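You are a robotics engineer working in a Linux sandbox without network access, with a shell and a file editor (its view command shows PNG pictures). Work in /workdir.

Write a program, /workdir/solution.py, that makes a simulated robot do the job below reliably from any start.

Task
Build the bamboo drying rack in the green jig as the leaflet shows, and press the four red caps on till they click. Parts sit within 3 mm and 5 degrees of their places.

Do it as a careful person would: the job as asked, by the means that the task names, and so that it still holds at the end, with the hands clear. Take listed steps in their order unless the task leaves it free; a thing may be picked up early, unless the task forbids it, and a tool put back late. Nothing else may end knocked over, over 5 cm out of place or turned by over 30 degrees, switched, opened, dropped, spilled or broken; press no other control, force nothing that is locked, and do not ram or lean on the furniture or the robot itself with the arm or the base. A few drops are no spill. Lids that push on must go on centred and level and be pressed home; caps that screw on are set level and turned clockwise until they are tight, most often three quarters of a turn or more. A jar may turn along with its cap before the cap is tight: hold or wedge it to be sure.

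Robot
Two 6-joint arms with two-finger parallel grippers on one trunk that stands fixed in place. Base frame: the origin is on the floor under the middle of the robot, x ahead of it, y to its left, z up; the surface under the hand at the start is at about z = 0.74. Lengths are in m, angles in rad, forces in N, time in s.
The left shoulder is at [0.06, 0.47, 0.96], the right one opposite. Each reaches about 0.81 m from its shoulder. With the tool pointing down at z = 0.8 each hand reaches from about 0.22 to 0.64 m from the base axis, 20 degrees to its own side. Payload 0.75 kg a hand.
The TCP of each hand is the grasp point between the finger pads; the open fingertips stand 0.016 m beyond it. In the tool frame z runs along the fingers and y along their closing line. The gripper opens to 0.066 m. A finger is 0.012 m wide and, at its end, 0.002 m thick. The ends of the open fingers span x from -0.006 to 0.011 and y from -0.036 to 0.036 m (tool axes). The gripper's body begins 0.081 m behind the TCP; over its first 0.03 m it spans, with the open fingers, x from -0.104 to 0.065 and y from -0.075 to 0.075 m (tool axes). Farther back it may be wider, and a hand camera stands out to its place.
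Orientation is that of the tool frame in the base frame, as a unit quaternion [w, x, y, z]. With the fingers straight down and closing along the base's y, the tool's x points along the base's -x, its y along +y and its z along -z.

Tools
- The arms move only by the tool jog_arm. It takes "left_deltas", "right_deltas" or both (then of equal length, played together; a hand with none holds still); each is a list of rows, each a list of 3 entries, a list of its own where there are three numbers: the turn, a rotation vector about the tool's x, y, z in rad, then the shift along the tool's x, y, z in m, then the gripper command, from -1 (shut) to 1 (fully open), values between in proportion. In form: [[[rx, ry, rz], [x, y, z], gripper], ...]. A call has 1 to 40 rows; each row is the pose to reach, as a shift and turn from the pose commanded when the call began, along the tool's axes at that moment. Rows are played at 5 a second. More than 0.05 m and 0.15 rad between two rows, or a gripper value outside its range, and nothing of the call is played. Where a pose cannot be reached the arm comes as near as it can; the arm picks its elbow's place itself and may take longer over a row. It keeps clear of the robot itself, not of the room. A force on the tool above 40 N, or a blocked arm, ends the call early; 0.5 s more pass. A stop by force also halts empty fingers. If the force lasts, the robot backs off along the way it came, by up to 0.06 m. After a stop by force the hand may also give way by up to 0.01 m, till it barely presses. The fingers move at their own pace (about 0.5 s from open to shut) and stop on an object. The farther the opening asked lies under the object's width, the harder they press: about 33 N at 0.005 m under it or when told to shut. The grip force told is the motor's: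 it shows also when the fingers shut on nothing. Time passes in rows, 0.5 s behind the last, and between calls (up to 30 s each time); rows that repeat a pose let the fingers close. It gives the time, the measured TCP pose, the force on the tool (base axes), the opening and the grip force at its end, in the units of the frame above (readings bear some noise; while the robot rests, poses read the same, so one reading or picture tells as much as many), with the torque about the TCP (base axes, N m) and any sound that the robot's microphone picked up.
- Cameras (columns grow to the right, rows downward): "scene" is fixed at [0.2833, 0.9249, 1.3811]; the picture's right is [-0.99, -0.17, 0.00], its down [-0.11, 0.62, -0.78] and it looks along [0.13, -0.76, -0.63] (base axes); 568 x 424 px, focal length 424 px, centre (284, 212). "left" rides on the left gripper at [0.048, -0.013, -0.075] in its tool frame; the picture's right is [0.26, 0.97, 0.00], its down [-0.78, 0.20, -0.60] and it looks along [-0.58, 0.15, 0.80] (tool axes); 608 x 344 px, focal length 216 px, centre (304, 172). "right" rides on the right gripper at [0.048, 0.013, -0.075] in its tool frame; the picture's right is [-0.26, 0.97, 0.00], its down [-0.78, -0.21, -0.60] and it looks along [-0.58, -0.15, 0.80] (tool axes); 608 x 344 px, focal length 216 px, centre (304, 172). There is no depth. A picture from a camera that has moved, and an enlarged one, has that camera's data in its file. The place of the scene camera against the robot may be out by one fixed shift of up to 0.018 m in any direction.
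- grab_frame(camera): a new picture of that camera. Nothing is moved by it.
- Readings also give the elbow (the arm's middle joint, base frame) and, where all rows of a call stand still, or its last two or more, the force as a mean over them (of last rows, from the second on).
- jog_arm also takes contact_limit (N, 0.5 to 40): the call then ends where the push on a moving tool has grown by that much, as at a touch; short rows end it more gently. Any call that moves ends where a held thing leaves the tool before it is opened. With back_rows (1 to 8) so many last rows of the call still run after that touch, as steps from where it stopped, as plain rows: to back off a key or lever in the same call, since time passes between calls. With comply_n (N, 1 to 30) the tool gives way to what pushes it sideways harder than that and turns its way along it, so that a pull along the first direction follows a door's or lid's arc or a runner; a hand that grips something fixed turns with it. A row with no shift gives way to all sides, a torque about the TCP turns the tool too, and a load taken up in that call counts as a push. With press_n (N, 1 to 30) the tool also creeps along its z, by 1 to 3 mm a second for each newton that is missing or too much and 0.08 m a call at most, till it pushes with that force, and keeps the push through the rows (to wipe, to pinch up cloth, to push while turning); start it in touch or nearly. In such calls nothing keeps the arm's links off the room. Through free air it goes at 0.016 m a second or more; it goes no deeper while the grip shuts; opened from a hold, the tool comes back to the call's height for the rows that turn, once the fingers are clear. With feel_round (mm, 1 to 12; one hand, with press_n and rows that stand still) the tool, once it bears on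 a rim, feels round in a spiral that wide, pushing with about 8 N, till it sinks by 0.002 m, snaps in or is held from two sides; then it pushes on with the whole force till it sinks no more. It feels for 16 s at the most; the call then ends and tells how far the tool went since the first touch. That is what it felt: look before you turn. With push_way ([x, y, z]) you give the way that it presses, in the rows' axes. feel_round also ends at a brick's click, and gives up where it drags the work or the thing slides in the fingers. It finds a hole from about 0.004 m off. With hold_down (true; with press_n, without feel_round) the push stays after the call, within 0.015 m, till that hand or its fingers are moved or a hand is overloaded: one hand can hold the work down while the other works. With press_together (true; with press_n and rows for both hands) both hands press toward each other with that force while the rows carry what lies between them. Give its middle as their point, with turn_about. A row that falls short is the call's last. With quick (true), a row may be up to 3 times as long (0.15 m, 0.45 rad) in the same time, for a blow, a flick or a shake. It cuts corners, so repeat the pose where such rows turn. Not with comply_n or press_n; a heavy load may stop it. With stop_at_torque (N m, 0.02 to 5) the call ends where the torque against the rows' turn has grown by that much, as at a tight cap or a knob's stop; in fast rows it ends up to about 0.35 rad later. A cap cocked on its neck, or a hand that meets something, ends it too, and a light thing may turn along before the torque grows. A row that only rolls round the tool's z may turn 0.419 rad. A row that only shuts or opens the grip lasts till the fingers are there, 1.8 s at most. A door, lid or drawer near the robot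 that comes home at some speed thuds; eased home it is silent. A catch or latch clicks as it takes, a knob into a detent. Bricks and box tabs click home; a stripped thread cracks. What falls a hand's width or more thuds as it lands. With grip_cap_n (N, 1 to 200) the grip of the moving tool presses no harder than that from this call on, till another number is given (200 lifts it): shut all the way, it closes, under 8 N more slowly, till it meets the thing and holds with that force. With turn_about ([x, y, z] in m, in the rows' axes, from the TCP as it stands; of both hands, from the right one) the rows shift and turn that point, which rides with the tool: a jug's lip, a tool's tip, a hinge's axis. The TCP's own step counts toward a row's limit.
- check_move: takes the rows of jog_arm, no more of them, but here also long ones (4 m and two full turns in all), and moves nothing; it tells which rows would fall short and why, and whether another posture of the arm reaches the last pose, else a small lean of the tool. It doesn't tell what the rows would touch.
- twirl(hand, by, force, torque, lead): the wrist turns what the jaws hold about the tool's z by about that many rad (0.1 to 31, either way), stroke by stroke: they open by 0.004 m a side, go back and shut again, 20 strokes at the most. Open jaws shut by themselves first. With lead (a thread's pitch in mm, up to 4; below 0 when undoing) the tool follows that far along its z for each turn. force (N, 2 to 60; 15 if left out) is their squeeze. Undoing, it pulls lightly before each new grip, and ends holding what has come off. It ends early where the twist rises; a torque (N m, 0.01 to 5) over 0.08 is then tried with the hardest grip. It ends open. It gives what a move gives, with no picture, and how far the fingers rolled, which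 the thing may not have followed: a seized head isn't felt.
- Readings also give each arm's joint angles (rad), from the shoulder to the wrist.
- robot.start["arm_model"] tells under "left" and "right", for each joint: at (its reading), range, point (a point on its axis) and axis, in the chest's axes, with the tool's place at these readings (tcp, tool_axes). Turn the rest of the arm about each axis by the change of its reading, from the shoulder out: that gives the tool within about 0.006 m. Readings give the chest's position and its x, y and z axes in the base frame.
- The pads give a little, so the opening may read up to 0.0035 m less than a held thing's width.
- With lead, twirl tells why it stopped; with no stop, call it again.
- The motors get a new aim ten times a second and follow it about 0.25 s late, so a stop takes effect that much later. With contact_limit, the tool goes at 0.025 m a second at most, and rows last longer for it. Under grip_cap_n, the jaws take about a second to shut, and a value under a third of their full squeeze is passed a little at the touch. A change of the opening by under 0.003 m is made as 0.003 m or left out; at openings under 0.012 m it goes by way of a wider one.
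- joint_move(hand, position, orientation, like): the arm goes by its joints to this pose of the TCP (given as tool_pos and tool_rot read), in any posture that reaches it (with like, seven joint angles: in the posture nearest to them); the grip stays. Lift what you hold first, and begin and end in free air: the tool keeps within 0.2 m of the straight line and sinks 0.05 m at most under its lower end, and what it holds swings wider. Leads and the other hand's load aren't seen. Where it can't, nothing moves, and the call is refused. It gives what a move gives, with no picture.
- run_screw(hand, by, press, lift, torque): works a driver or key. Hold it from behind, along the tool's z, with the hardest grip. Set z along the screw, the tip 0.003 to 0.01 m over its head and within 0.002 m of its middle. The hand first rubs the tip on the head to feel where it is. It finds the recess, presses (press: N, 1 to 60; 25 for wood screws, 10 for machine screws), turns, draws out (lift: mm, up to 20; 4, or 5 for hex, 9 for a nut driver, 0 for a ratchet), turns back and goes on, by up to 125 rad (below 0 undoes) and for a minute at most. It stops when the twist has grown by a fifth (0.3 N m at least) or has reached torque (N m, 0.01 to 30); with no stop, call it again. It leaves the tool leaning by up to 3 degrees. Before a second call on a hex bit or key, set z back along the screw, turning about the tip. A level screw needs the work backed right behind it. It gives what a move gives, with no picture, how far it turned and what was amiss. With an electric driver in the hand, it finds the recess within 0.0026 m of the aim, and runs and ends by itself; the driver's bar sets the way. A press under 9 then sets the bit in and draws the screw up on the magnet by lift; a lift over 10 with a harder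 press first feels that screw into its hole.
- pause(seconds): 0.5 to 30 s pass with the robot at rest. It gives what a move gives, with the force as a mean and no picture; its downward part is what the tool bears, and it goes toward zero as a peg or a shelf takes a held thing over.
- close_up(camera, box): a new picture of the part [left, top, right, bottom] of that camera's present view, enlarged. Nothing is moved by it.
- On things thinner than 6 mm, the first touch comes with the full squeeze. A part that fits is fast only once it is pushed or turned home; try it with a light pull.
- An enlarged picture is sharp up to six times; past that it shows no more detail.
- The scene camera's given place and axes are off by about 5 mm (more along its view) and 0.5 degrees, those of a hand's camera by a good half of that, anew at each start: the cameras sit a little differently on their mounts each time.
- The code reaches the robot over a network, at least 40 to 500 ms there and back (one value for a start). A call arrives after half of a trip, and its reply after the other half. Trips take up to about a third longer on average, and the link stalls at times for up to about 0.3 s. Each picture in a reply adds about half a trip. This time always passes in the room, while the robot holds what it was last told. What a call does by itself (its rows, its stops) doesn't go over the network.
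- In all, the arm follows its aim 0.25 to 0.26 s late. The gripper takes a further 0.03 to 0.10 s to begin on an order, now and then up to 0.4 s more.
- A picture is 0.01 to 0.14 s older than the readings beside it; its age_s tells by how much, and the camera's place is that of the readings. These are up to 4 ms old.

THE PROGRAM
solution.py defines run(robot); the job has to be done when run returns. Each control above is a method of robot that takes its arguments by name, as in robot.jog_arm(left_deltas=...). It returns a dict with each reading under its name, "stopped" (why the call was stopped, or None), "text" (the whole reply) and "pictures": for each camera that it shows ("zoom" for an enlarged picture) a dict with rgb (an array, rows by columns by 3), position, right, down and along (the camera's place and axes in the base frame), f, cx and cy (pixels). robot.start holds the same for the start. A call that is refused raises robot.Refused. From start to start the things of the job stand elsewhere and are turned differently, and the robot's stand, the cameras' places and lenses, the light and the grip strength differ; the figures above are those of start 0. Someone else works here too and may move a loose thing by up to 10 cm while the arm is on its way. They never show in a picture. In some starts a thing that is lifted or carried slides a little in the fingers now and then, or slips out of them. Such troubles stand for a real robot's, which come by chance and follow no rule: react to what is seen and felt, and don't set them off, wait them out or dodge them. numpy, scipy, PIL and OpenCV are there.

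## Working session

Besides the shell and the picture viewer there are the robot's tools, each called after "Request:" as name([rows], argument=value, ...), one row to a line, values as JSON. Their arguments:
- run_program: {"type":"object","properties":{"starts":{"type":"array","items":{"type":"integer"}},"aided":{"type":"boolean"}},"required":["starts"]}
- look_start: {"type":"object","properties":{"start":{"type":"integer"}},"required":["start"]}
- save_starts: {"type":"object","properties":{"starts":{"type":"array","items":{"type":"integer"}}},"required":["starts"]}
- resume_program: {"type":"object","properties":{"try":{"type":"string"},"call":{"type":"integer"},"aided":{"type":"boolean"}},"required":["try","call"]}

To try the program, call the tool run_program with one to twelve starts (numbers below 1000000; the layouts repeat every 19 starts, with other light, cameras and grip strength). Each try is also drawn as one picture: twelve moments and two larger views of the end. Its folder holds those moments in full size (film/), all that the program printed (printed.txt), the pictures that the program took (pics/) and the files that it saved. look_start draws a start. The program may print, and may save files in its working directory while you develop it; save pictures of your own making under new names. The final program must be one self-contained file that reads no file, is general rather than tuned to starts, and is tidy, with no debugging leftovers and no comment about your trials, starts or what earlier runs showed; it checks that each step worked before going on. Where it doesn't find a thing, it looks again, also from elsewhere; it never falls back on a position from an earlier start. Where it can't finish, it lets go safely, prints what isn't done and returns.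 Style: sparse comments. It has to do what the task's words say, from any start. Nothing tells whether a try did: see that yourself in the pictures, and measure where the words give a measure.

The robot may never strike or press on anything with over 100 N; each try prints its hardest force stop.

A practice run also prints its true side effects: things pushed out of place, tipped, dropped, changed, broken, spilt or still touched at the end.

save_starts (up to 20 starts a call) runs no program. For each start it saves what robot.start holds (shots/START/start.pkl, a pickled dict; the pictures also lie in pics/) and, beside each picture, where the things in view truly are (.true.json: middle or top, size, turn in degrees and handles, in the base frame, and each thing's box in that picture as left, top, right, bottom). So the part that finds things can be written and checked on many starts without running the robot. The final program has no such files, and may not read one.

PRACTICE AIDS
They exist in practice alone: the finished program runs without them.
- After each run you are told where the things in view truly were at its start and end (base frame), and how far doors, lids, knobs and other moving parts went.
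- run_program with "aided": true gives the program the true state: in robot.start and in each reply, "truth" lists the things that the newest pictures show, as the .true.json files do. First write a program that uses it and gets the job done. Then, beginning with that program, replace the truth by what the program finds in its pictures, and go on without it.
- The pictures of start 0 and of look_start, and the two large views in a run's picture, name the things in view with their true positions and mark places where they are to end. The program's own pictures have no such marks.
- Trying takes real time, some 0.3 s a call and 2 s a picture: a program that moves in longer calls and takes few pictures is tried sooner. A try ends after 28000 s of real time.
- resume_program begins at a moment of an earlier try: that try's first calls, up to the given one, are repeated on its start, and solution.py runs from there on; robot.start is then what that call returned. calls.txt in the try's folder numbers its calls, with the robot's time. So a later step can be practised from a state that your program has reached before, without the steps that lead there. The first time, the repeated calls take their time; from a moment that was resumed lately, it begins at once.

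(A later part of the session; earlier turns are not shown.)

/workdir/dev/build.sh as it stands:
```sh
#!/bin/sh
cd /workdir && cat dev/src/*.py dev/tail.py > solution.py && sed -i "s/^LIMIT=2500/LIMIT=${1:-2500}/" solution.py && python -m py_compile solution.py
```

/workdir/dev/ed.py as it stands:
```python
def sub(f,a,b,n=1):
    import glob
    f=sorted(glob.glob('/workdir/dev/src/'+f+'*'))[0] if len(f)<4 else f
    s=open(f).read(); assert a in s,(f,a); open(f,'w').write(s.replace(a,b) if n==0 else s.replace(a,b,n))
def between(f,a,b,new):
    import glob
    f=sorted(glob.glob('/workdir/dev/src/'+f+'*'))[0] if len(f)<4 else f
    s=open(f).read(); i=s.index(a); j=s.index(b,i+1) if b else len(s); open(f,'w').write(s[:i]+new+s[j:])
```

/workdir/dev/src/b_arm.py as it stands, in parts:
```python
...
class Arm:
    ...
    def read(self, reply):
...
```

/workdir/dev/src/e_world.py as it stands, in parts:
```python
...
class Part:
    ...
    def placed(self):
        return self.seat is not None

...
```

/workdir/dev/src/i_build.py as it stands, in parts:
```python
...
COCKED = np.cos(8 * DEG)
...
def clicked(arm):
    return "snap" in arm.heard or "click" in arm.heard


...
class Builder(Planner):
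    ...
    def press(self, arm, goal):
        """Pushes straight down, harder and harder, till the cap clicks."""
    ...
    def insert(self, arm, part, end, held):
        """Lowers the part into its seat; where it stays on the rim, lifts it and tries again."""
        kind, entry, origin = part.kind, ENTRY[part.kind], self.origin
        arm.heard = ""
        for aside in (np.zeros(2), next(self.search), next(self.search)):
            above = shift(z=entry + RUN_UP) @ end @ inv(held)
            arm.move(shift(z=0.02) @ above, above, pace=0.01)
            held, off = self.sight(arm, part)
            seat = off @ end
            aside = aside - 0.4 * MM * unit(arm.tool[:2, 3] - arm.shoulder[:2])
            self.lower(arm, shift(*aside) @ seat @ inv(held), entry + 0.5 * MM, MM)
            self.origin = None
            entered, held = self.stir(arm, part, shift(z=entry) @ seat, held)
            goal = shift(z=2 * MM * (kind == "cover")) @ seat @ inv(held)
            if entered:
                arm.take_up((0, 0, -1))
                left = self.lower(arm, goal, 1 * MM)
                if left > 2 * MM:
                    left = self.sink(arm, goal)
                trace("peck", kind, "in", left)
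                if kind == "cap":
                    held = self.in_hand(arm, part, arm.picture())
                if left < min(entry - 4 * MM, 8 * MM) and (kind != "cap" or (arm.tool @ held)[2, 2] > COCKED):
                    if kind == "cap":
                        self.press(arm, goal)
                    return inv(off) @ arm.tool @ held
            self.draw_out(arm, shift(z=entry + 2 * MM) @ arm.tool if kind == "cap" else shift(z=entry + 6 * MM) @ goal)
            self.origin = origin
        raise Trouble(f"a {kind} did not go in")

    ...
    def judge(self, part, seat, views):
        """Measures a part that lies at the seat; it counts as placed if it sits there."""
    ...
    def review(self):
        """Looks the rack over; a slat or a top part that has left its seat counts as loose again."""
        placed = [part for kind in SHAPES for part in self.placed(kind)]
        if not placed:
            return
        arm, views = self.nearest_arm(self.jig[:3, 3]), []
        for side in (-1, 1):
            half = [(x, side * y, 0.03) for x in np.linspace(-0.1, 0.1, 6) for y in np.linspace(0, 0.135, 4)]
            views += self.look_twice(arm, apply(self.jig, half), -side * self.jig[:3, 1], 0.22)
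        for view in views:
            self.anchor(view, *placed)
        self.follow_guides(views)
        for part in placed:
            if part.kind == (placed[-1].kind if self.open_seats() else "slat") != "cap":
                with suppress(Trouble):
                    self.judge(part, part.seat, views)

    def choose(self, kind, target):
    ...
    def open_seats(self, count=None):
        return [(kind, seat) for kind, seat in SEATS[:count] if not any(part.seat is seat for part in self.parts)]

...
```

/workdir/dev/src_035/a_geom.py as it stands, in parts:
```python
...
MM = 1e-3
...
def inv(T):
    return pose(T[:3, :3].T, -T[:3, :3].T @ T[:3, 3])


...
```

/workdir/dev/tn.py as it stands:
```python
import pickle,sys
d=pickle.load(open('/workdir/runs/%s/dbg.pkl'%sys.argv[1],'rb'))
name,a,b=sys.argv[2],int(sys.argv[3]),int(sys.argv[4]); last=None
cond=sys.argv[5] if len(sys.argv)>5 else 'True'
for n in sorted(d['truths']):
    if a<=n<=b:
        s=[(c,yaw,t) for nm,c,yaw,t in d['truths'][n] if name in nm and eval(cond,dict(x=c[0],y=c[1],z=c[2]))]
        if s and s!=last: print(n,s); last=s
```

```bash
cd /workdir; python - <<'E'
exec(open('dev/ed.py').read())
sub('i_','''        for part in placed:
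            if part.kind == (placed[-1].kind if self.open_seats() else "slat") != "cap":
                with suppress(Trouble):
                    self.judge(part, part.seat, views)
''','''        kind = placed[-1].kind if self.open_seats() else "slat"
        for part in self.placed(kind) if kind != "cap" else ():
            with suppress(Trouble):
                self.judge(part, part.seat, views)
''')
sub('i_','''                if left < min(entry - 4 * MM, 8 * MM) and (kind != "cap" or (arm.tool @ held)[2, 2] > COCKED):
                    if kind == "cap":
                        self.press(arm, goal)
                    return inv(off) @ arm.tool @ held
''','''                entered = left < min(entry - 4 * MM, 8 * MM) and (kind != "cap" or (arm.tool @ held)[2, 2] > COCKED)
            if entered or clicked(arm):
                if kind == "cap":
                    self.press(arm, goal)
                return inv(off) @ arm.tool @ held
''')
E
dev/build.sh; for r in runs/041*; do awk -v r=${r#runs/041_} '/WAY/{k=$5;n=0} /pregrasp/{n++; if ($(NF-4)<0.72 && k!="foot" || $(NF-2)>0.04 || $(NF-4)<0.55) print r,k,n,$2,$5,$6,$7,$8,"share",$(NF-4),"bare",$(NF-2),$NF} / slid /{if ($6+0>$4+0.03) print r,k,$0}' $r/log.txt; done | cut -c1-120; python dev/tn.py 041_start25 "notched rail" 400 430 | cut -c1-100
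```

```text
start25 foot 1 #180 166 [ 0.1 1.3 share 0.52 bare 0.00 0.99
start25 rail 1 #426 560 [ 0.3 -0.2 share 0.07 bare 0.35 0.52
start25 slat 1 #672 729 [ 0.9 0.5 share 0.97 bare 0.05 0.67
start25 slat 2 #683 730 [ 0.4 -0.2 share 0.90 bare 0.10 0.61
start25 slat 1 #773 752 [0.6 0.2 0.4] share 0.97 bare 0.06 0.73
start25 slat 2 #783 753 [ 0.8 -0.1 share 0.96 bare 0.06 0.74
start25 cap 1 #1152 907 [0.2 0. 0.6] share 0.53 bare 0.00 0.98
start25 cap 2 #1163 908 [-0.2 -0.2 -0.3] share 0.42 bare 0.00 0.98
start25 cap 2 #1307 939 [ 1.1 0.8 share 0.64 bare 0.00 0.75
start25 cap 2 #1347 951 [-0.9 -0.1 -0.3] share 0.68 bare 0.00 0.96
start31 cap 2 #974 621 [1.6 0.2 0.2] share 0.71 bare 0.00 0.84
start31 cap 2 #1073 653 [ 0.3 -0.1 share 0.71 bare 0.00 0.94
start46 slat 1 #612 555 [ 0. -1. share 0.47 bare 0.00 0.85
start46 slat 2 #623 578 [ 0.2 -0.2 share 0.50 bare 0.00 0.79
start46 cap 2 #1093 886 [0.9 2.3 1.2] share 0.62 bare 0.00 0.96
start52 cap 2 #107 84 [1.9 0.2 0.6] share 0.71 bare 0.00 0.95
start52 cap 3 #120 85 [ 1.1 -0.9 share 0.51 bare 0.00 0.94
start52 slat 2 #652 404 [0.6 0. 1.3] share 0.83 bare 0.05 0.84
400 [([0.394, 0.366, 0.748], 0.0, 0), ([0.383, 0.418, 0.748], 1.0, 0)]
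425 [([0.394, 0.366, 0.748], 0.0, 0), ([0.354, 0.428, 0.748], -1.0, 0)]
```

```bash
cd /workdir; ls dev dev/src; wc -l dev/src/* solution.py; cat dev/build.sh; cat dev/tail.py
```

```text
dev:
F.npz
X.npz
build.sh
cal.pkl
cal.py
cal2.pkl
cal2.py
cal3.py
caperr.py
cmp.py
collect.py
dims.py
e2.py
e3.py
e4.py
e5.py
e6.py
ed.py
ev.sh
exp_fr.py
exp_ins.py
exp_tip.py
fake.py
fing.py
fr.py
fr2.py
fr3.py
fr4.py
gm.py
gm2.py
j.py
k0.py
lab.pkl
label.py
lg.sh
lib.py
meas.py
mont.py
plot.py
scat.py
show.py
slx.py
src
src_017
src_025
src_027
src_033
src_035
t_bare.py
t_capscore.py
t_cast.py
t_cock.py
t_cover.py
t_det.py
t_one.py
t_plan.py
t_slid.py
tail.py
tn.py
tr.py
v0.py
z.py

dev/src:
a_geom.py
b_arm.py
c_shapes.py
d_colour.py
e_vision.py
e_world.py
f_calib.py
g_bench.py
h_plan.py
i_build.py
   105 dev/src/a_geom.py
   235 dev/src/b_arm.py
   164 dev/src/c_shapes.py
    41 dev/src/d_colour.py
   270 dev/src/e_vision.py
   225 dev/src/e_world.py
   177 dev/src/f_calib.py
   151 dev/src/g_bench.py
   244 dev/src/h_plan.py
   557 dev/src/i_build.py
  2248 solution.py
  4417 total
#!/bin/sh
cd /workdir && cat dev/src/*.py dev/tail.py > solution.py && sed -i "s/^LIMIT=2500/LIMIT=${1:-2500}/" solution.py && python -m py_compile solution.py


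import pickle, time, traceback, sys
np.set_printoptions(precision=1,suppress=True,linewidth=200)
DBG=dict(t=0,n=0,views=[],fits=[],stop=None)
def log(*a):
    DBG.setdefault('f',open('log.txt','a')).write('%6.1f #%d '%(DBG['t'],DBG['n'])+' '.join(str(x) for x in a)+'\n'); DBG['f'].flush()
def six(T):
    v=untwist(T); return '%s mm %s deg'%(v[:3]*1e3,v[3:]/DEG)
def where(T): return '%s yaw %.1f roll %.1f pitch %.1f'%(T[:3,3]*1e3,heading(T)/DEG,roll_of(T)/DEG,np.arcsin(T[2,0])/DEG)
KIND={'dowelled foot':'foot','notched rail':'rail','green cover strip':'cover','bamboo slat':'slat','dowel cap':'cap'}
def compare(what,part,T):
    if not DBG.get('truth'): return
    c=apply(T,[0,0,{'foot':.027}.get(part.kind,part.shape.height/2)])
    DBG.setdefault('cmp',[]).append((DBG['n'],what,part.kind,c,heading(T),[(t['centre'],t['yaw']) for t in DBG['truth'] if KIND.get(t['name'])==part.kind]))
def trace(kind,*a):
    if kind=='view':
        a[0].n=DBG['n']; DBG['views'].append(a[0])
    elif kind=='fit':
        f=a[0]; f.id=len(DBG['fits'])
        DBG['fits'].append(dict(T=f.T,share=f.share,pieces=[(s.name,o) for s,o in a[1]],views=[(v.n,v.T,v.f,v.centre) for v in a[2]],matches=[m[1].astype(np.float32) for m in a[3]],errors=a[4]))
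    elif kind=='jog':
        r=a[1]; DBG['t']=r['t']
        extra=[l for l in r['text'].splitlines() if not l.startswith(('left_','right_','chest','t:'))]
        if r['stopped'] or any('sound' in l or 'click' in l or 'thud' in l or 'hear' in l for l in extra): log('TEXT',r['stopped'],extra)
    elif kind in('played','short'):
        arm,r,path=a; DBG.setdefault('joints',[]).append((DBG['n'],arm.hand,arm.solve(arm.command,arm.q)[0],arm.q,arm.trail.copy(),arm.load(arm.q),arm.gap,sys._getframe(2).f_code.co_name+'/'+sys._getframe(3).f_code.co_name+'/'+sys._getframe(4).f_code.co_name,arm.tool)); d=untwist(inv(arm.command)@arm.fk(arm.q))
        if kind=='short' or (norm(d[:3])>0.03 and len(path)>3) or norm(d[3:])>0.08:
            log('OFF',arm.hand,six(inv(arm.command)@arm.fk(arm.q)),'q',arm.q.round(2).tolist(),'rows',len(path),[l for l in r['text'].splitlines() if not l.startswith(('left_','right_','chest','t:'))])
            DBG.setdefault('paths',{})[DBG['n']]=path
    elif kind=='adjust':
        e,r=a
        if len(e.sightings)>19: log('adjust',len(e.sightings),'cost %.0f'%r.cost,where(e.jig),*[(x.cal[:6]/DEG) for x in e.arms.values()])
    elif kind=='confirm': log('confirm',a[0],'fit',a[1].id,where(a[1].T),'share %.2f shown %.2f colour %.2f'%(a[1].share,a[2],a[3]))
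    elif kind=='spot': log('spot %.2f'%a[0],where(a[1]))
    elif kind=='slid':
        b=max([f for f in a[1] if f.support>a[0].support],key=lambda f:f.share,default=None)
        if b: log('slid %.2f/%d > %.2f/%d @%.0f fit %d'%(a[0].share,a[0].support,b.share,b.support,(inv(a[0].T)@b.T)[0,3]*1e3,b.id))
    elif kind=='hollow': log('  hollow %.0f %.0f'%a)
    elif kind=='survey': log('SURVEY',{k:len(a[0].loose(k)) for k in SHAPES})
    elif kind=='lower': log('  lower',a[1]*1e3,(a[2]/DEG).round(2).tolist(),'lag %.1f free %.1f'%(a[0].lag*1e3,a[3]),'F',a[0].force)
    elif kind=='wiggle': log('  wiggle',a[2]*1e3,six(inv(a[1])@a[0].tool),'lag %.1f'%(a[0].lag*1e3))
    elif kind=='slide': log('  slide',(a[0].tool[:3,3]-a[1][:3,3])*1e3,rotvec(a[0].tool[:3,:3]@a[1][:3,:3].T)/DEG,'lag %.1f'%(a[0].lag*1e3),'F',a[0].force)
    elif kind=='seated': log('seated',a[1].kind,where(inv(a[2])@a[1].T),'lag %.1f'%(a[0].lag*1e3))
    elif kind=='peck': log('PECK',a[0],a[1],'left %.1f'%(a[2]*1e3))
    elif kind=='press': log('  press',(a[0].tool[:3,3]-a[1][:3,3])*1e3,'lag %.1f'%(a[0].lag*1e3),'F',a[0].force,'gap %.1f'%(a[0].gap*1e3),a[0].heard)
    elif kind=='pregrasp': log('pregrasp fit',a[1].id,six(inv(a[0].T)@a[1].T),'share %.2f shown %.2f colour %.2f'%(a[1].share,a[2],a[3]))
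    elif kind=='picked': log('picked',a[1].kind,'gap %.1f'%(a[0].gap*1e3))
    elif kind=='in_hand': log(a[0],'fit',a[1].id,six(inv(a[2])@a[1].T),'share %.2f n %d'%(a[1].share,a[1].support))
    elif kind=='anchor':
        log('anchor',six(inv(a[1])@a[0]@a[1])); compare('sight',a[2],inv(a[0]@a[1])@a[3])
    elif kind=='verify':
        log('VERIFY',a[1].kind,a[1].placed,where(inv(a[0].jig@a[2])@a[1].T)); compare('verify',a[1],inv(a[0].jig)@a[1].T)
    elif kind=='way':
        w=a[1]
        if w: log('WAY',a[2],a[0].kind,where(a[0].T),w.arm.hand,'cost %.1f'%w.cost,'lean %.0f'%(np.arccos(-w.grip[2,2])/DEG),'at',w.grip[:3,3]*1e3,'open',w.opening,'->',where(w.end))
_print=print
def print(*a):
    log('PRINT',*a); _print('%.0f'%DBG['t'],*a)
class Counting:
    def __init__(s,r): s.r=r; s.start=r.start; s.Refused=r.Refused
    def __getattr__(s,k):
        def f(**kw):
            DBG['n']+=1
            if DBG['n']>LIMIT: raise SystemExit
            r=getattr(s.r,k)(**kw)
            if r.get('truth'):
                DBG['truth']=r['truth']; DBG.setdefault('truths',{})[DBG['n']]=[(t['name'],t['centre'],t.get('yaw'),t.get('tilt')) for t in r['truth']]
            return r
        return f
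LIMIT=2500
_run=run
def run(robot):
    t0=time.process_time()
    try: _run(Counting(robot))
    except SystemExit: _print('call limit')
    except Exception: _print(traceback.format_exc()[-900:])
    _print('cpu %.0f'%(time.process_time()-t0))
    pickle.dump(dict(joints=DBG.get('joints'),cmp=DBG.get('cmp'),truths=DBG.get('truths'),paths=DBG.get('paths'),fits=DBG['fits'],views={v.n:dict(f=v.f,centre=v.centre,T=v.T,gap=getattr(v,'gap',0),hand=v.arm.hand if v.arm else None,tint=v.arm.tint if v.arm else None,lens=v.arm.lens() if v.arm else None) for v in DBG['views']}),open('dbg.pkl','wb'))
```

```bash
cd /workdir; cat dev/src/a_* dev/src/b_*
```

```text
"""Builds the bamboo drying rack: feet, rails, slats, cover strips, caps."""
from collections import Counter, namedtuple
from contextlib import suppress
from functools import lru_cache
from itertools import cycle

import cv2
import numpy as np
from numpy.linalg import norm
from scipy.optimize import least_squares

MM = 1e-3
DEG = np.pi / 180
DOWN = np.diag([-1.0, 1.0, -1.0])
HANDS = ("left", "right")


class Trouble(Exception):
    """A step went wrong and can be tried again."""


class Missing(Exception):
    """The job cannot go on."""


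# ---------------------------------------------------------------- geometry

def rot(v):
    return cv2.Rodrigues(np.asarray(v, float))[0]


def rotvec(R):
    s = np.array([R[2, 1] - R[1, 2], R[0, 2] - R[2, 0], R[1, 0] - R[0, 1]]) / 2
    angle = np.arctan2(norm(s), (np.trace(R) - 1) / 2)
    if angle > 3:
        return cv2.Rodrigues(np.ascontiguousarray(R))[0].ravel()
    return s / np.sinc(angle / np.pi)


def rx(a):
    return rot([a, 0, 0])


def ry(a):
    return rot([0, a, 0])


def rz(a):
    return rot([0, 0, a])


def pose(R=None, p=(0, 0, 0)):
    T = np.eye(4)
    T[:3, 3] = p
    if R is not None:
        T[:3, :3] = R
    return T


def shift(x=0.0, y=0.0, z=0.0):
    return pose(None, (x, y, z))


def twist(v):
    return pose(rot(v[3:]), v[:3])


def untwist(T):
    return np.r_[T[:3, 3], rotvec(T[:3, :3])]


def moved(T, v):
    """The pose shifted along, and turned on the spot about, the base's axes."""
    return pose(rot(v[3:]) @ T[:3, :3], T[:3, 3] + v[:3])


def inv(T):
    return pose(T[:3, :3].T, -T[:3, :3].T @ T[:3, 3])


def apply(T, P):
    return np.asarray(P) @ T[:3, :3].T + T[:3, 3]


def square(R):
    u, _, v = np.linalg.svd(R)
    return u @ v


def quat_matrix(q):
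    v = np.array(q[1:], float)
    return rot(v / max(norm(v), 1e-12) * 2 * np.arctan2(norm(v), q[0]))


def heading(T):
    return np.arctan2(T[1, 0], T[0, 0])


def wrap(a):
    return (a + np.pi) % (2 * np.pi) - np.pi


def unit(v):
    return v / (norm(v, axis=-1, keepdims=True) + 1e-12)


# ---------------------------------------------------------------- arms

JOINTS = [0, 1, 3, 4, 5, 6]
OPEN = 0.066
STIFFNESS = np.array([43, 265, 227, 10, 37, 10])
FRICTION = np.array([0, 0.007, 0.007, 0, 0.002, 0])
# The range used of each joint (elbow up, wrist bent down), and the margins kept from its two ends.
USED = np.array([(-9, 9), (-9, 9), (0.15, 9), (-1.6, 1.6), (0.08, 9), (-9, 9)])
MARGINS = np.array([(0.1, 0.1), (0.1, 0.03), (0.15, 0.12), (0.15, 0.15), (0.14, 0.12), (0.1, 0.1)])
# Joint offsets, sag per joint torque, camera mount: expected value and spread.
CAL_MEAN = np.r_[np.zeros(6), np.array([0.02, 0.02, 0.1, 0.15]) * DEG, np.zeros(6)]
CAL_SPREAD = np.r_[np.array([0.7, 0.7, 0.7, 2, 2.5, 5]) * DEG, np.array([0.04, 0.04, 0.2, 0.2]) * DEG,
                   [3 * MM] * 3, [0.35 * DEG] * 3]


class Arm:
    """One arm. Poses are true ones: the readings, corrected by the calibration."""

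    def __init__(self, robot, hand):
        start = robot.start
        model = start["arm_model"][hand]
        chest = pose(np.array(start["chest axes"]).T, start["chest position"])
        self.robot, self.hand = robot, hand
        self.side = 1 if hand == "left" else -1
        self.q0 = np.array(model["at"])[JOINTS]
        self.limits = np.clip(np.array(model["range"])[JOINTS], USED[:, :1], USED[:, 1:])
        self.points = apply(chest, np.array(model["point"])[JOINTS])
        self.axes = unit(np.array(model["axis"])[JOINTS] @ chest[:3, :3].T)
        self.tool0 = pose(square(chest[:3, :3] @ np.array(model["tool_axes"]).T), apply(chest, model["tcp"]))
        self.shoulder = self.points[1]
        self.wrist = apply(inv(self.tool0), self.points[4])
        self.span = norm(self.points[2] - self.points[1]) + norm(self.points[4] - self.points[2])
        self.mount = inv(self.tool0) @ camera_pose(start["pictures"][hand])
        self.cal = CAL_MEAN.copy()
        self.opening = OPEN
        self.heard = ""
        self.tint = np.ones(3)
        self.trail = np.zeros(6)
        self.read(start)
        self.command = self.fk(self.q)

    def chain(self, q):
        T, points, axes = np.eye(4), [], []
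        for point, axis, angle in zip(self.points, self.axes, q - self.q0):
            points.append(T[:3, :3] @ point + T[:3, 3])
            axes.append(T[:3, :3] @ axis)
            R = rot(axis * angle)
            T = T @ pose(R, point - R @ point)
        return T @ self.tool0, np.array(points), np.array(axes)

    def fk(self, q):
        return self.chain(q)[0]

    def linearise(self, q, goal):
        T, points, axes = self.chain(q)
        J = np.vstack([np.cross(axes, T[:3, 3] - points).T, axes.T])
        return J, np.r_[goal[:3, 3] - T[:3, 3], rotvec(goal[:3, :3] @ T[:3, :3].T)]

    def solve(self, goal, q):
        for _ in range(30):
            J, e = self.linearise(q, goal)
            if np.abs(e).max() < 1e-6:
                break
            step = np.linalg.solve(J.T @ J + 1e-6 * np.eye(6), J.T @ e)
            q = q + step * min(1, 0.4 / np.abs(step).max())
        return q, np.abs(e).max() < 1e-4

    def stretch(self, T):
        return norm(apply(T, self.wrist) - self.shoulder)

    def effort(self, T):
        """How awkward the tool poses are; infinite where they, or the poses above them, are out of reach."""
        out = T[..., :3, :3] @ self.wrist + T[..., :3, 3] - self.shoulder
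        level = norm(out[..., :2], axis=-1)
        stretch = np.hypot(level, np.maximum(np.abs(out[..., 2]), np.abs(out[..., 2] + 0.08)))
        aside = np.abs(wrap(np.arctan2(-T[..., 1, 0], -T[..., 0, 0]) - np.arctan2(out[..., 1], out[..., 0])))
        forearm = np.arctan2(out[..., 2], level) - np.arccos(np.minimum(norm(out, axis=-1) / self.span, 1))
        bent = (T[..., :2, 2] * out[..., :2]).sum(-1) / level * np.sin(forearm) - T[..., 2, 2] * np.cos(forearm)
        cost = (np.maximum(stretch - 0.53, 0) / 0.045) ** 2 + (aside / 2.2) ** 4 + np.maximum(0.3 - bent, 0) / 0.1
        return np.where((stretch < self.span - 0.013) & (level > 0.21) & (aside < 2.8) & (bent > 0.05), cost, np.inf)

    def posture(self, T, care=1.0):
        """Joint angles that keep that share of the margins, or None."""
        if not 0.2 < self.stretch(T) < self.span - 0.004 - 0.004 * care:
            return None
        w, w0 = apply(T, self.wrist) - self.shoulder, self.points[4] - self.shoulder
        swing = wrap(np.arctan2(w[1], w[0]) - np.arctan2(w0[1], w0[0]))
        q = self.q0.copy()
        q[0] += swing * self.axes[0, 2]
        q[5] = wrap(q[5] + (heading(T) - heading(self.tool0) - swing) * np.sign(self.axes[5, 2]))
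        q, found = self.solve(T, q)
        q[5] = wrap(q[5])
        room = ((q - self.cal[:6])[:, None] - self.limits) * [1, -1]
        return q if found and (room > care * MARGINS).all() else None

    def raised(self, T, height):
        """The pose above T at that height, or as near to it as the arm reaches."""
        out = unit((T[:3, 3] - self.shoulder) * [1, 1, 0])
        for aside in (0, -0.01, 0.01, -0.02, 0.02, -0.04, 0.04):
            above = shift(*out[:2] * aside, height - T[2, 3]) @ T
            if self.posture(above) is not None:
                return above
        return T

    def load(self, q):
        """Rough gravity torque on the four joints that sag."""
        T, points, axes = self.chain(q)
        torque = np.zeros(6)
        for at, weight, last in (((points[1] + points[2]) / 2, 7.8, 2), ((points[2] + points[4]) / 2, 6.9, 3),
                                 ((points[4] + T[:3, 3]) / 2, 8.8, 6)):
            torque[:last] += (axes * np.cross(at - points, [0, 0, -weight])).sum(1)[:last]
        return torque[1:5]

    def bend(self, load, cal):
        return cal[:6] + np.r_[0, cal[6:10] * load, 0]

    def true_tool(self, q):
        return self.fk(q + self.bend(self.load(q), self.cal))

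    def lens(self, cal=None):
        return self.mount @ twist((self.cal if cal is None else cal)[10:])

    @property
    def tool(self):
        return self.true_tool(self.q)

    @property
    def lag(self):
        """How far the tool stands above its command."""
        return self.fk(self.q)[2, 3] - self.command[2, 3]

    def read(self, reply):
        h = self.hand
        q = np.array(reply[h + "_joint angles"])[JOINTS]
        J, e = self.linearise(q, pose(quat_matrix(reply[h + "_tool_rot"]), reply[h + "_tool_pos"]))
        w = np.repeat([1e-4, 7e-4], 3) ** -2
        self.q = q + np.linalg.solve(J.T @ (J * w[:, None]) + np.eye(6) / 8e-4 ** 2, J.T @ (w * e))
        self.gap = reply[h + "_finger_gap"]
        self.force = np.array(reply[h + "_wrist_force"])
        self.heard += " ".join(line for line in reply["text"].splitlines() if line.startswith(("sound", "heard")))

    def play(self, path, **options):
        """Plays motor poses as rows."""
        for i in range(0, len(path), 40):
            grip = float(np.clip(2 * self.opening / OPEN - 1, -1, 1))
            steps = [untwist(inv(self.command) @ T).round(7) for T in path[i:i + 40]]
            rows = [[s[3:].tolist(), s[:3].tolist(), grip] for s in steps]
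            reply = self.robot.jog_arm(**{self.hand + "_deltas": rows}, **options)
            self.read(reply)
            trace("jog", self, reply)
            self.command = self.command @ twist(steps[-1])
            astray = norm(rotvec(self.command[:3, :3].T @ self.fk(self.q)[:3, :3])) > 0.3
            if reply["stopped"] or astray or "out of reach" in reply["text"]:
                trace("short", self, reply, path)
                self.command = self.fk(self.q)
                raise Trouble(f"the {self.hand} arm stopped" if reply["stopped"] else "a pose is out of reach")
        trace("played", self, reply, path)

    def motor_pose(self, T, force=(0, 0, 0)):
        """The pose to command so that the tool stands at T and pushes with that force."""
        q = self.posture(T, -0.3)
        if q is None:
            raise Trouble("a pose is out of reach")
        q = q - self.bend(self.load(q), self.cal) + force @ self.linearise(q, T)[0][:3] / STIFFNESS
        return self.fk(q), q

    def between(self, A, B, spin, n):
        """Poses on the way: the wrist swings round the shoulder while the tool keeps its tilt and height."""
        a, b = apply(A, self.wrist) - self.shoulder, apply(B, self.wrist) - self.shoulder
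        swing = wrap(np.arctan2(b[1], b[0]) - np.arctan2(a[1], a[0]))
        rest = rotvec(rz(-spin) @ B[:3, :3] @ A[:3, :3].T)
        most = max(norm(a), norm(b), self.span - 0.015)
        path = []
        for t in np.arange(1, n + 1) / n:
            R = rz(t * spin) @ rot(t * rest) @ A[:3, :3]
            out = rz(t * swing) @ (a + t * (rz(-swing) @ b - a))
            out[2] = A[2, 3] + t * (B[2, 3] - A[2, 3]) + R[2] @ self.wrist - self.shoulder[2]
            out[:2] *= min(1, np.sqrt(most ** 2 - out[2] ** 2) / norm(out[:2]))
            path.append(pose(R, self.shoulder + out - R @ self.wrist))
        return path

    def route(self, goals, pace):
        path, A, qa = [], self.command, self.q
        for goal in goals:
            B, qb = self.motor_pose(goal)
            spin = (qb - qa)[[0, 5]] @ np.sign(self.axes[[0, 5], 2])
            spin += wrap(heading(B) - heading(A) - spin)
            rough = [A] + self.between(A, B, spin, 12)
            steps = np.array([untwist(inv(S) @ T) for S, T in zip(rough, rough[1:])])
            rows = max(norm(steps[:, :3], axis=1).max() / pace, norm(steps[:, 3:], axis=1).max() / min(0.125, 5 * pace))
            path += self.between(A, B, spin, int(12 * rows) + 1)
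            A, qa = B, qb
        return path

    def move(self, *goals, pace=0.03):
        path = self.route(goals, pace)
        self.play(path + path[-1:])

    def nudge(self, step, turn=(0, 0, 0), rows=1):
        self.play([moved(self.command, np.r_[step, turn] * t) for t in np.arange(1, rows + 1) / rows])

    def friction(self):
        return FRICTION + [0, 0.0007 * self.load(self.q)[0], 0, 0, 0, 0]

    def note_trail(self, before):
        """Learns, from a free step that began at these angles, how far the joints stand off their command."""
        step = self.q - before
        trail = self.solve(self.command, self.q)[0] - self.q - np.sign(step) * self.friction()
        self.trail += 0.7 * (trail - self.trail) * ((np.abs(step) > 7e-4) | (FRICTION == 0))

    def take_up(self, way=(0, 0, 0)):
        """Sheds all load and takes up the joints' friction, so that the tool sets off straight along the way."""
        turns = np.linalg.solve(self.linearise(self.q, self.command)[0], np.r_[way, 0, 0, 0])
        self.glide(self.fk(self.q + self.trail + np.sign(turns) * self.friction()), (0.5, 1, 1))

    def glide(self, B, shares):
        self.play([self.command @ twist(untwist(inv(self.command) @ B) * t) for t in shares])

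    def yielding(self, force):
        """The shift and turn of the command that make the tool push with that force."""
        J = self.linearise(self.q, self.command)[0]
        return J @ (force @ J[:3] / STIFFNESS)

    def set_fingers(self, opening, **options):
        self.opening = opening
        self.play([self.command] * 3, **options)

    def picture(self, box=None):
        if box is None:
            reply = self.robot.grab_frame(camera=self.hand)
        else:
            reply = self.robot.close_up(camera=self.hand, box=[int(v) for v in box])
        return View(next(iter(reply["pictures"].values())), self)
```

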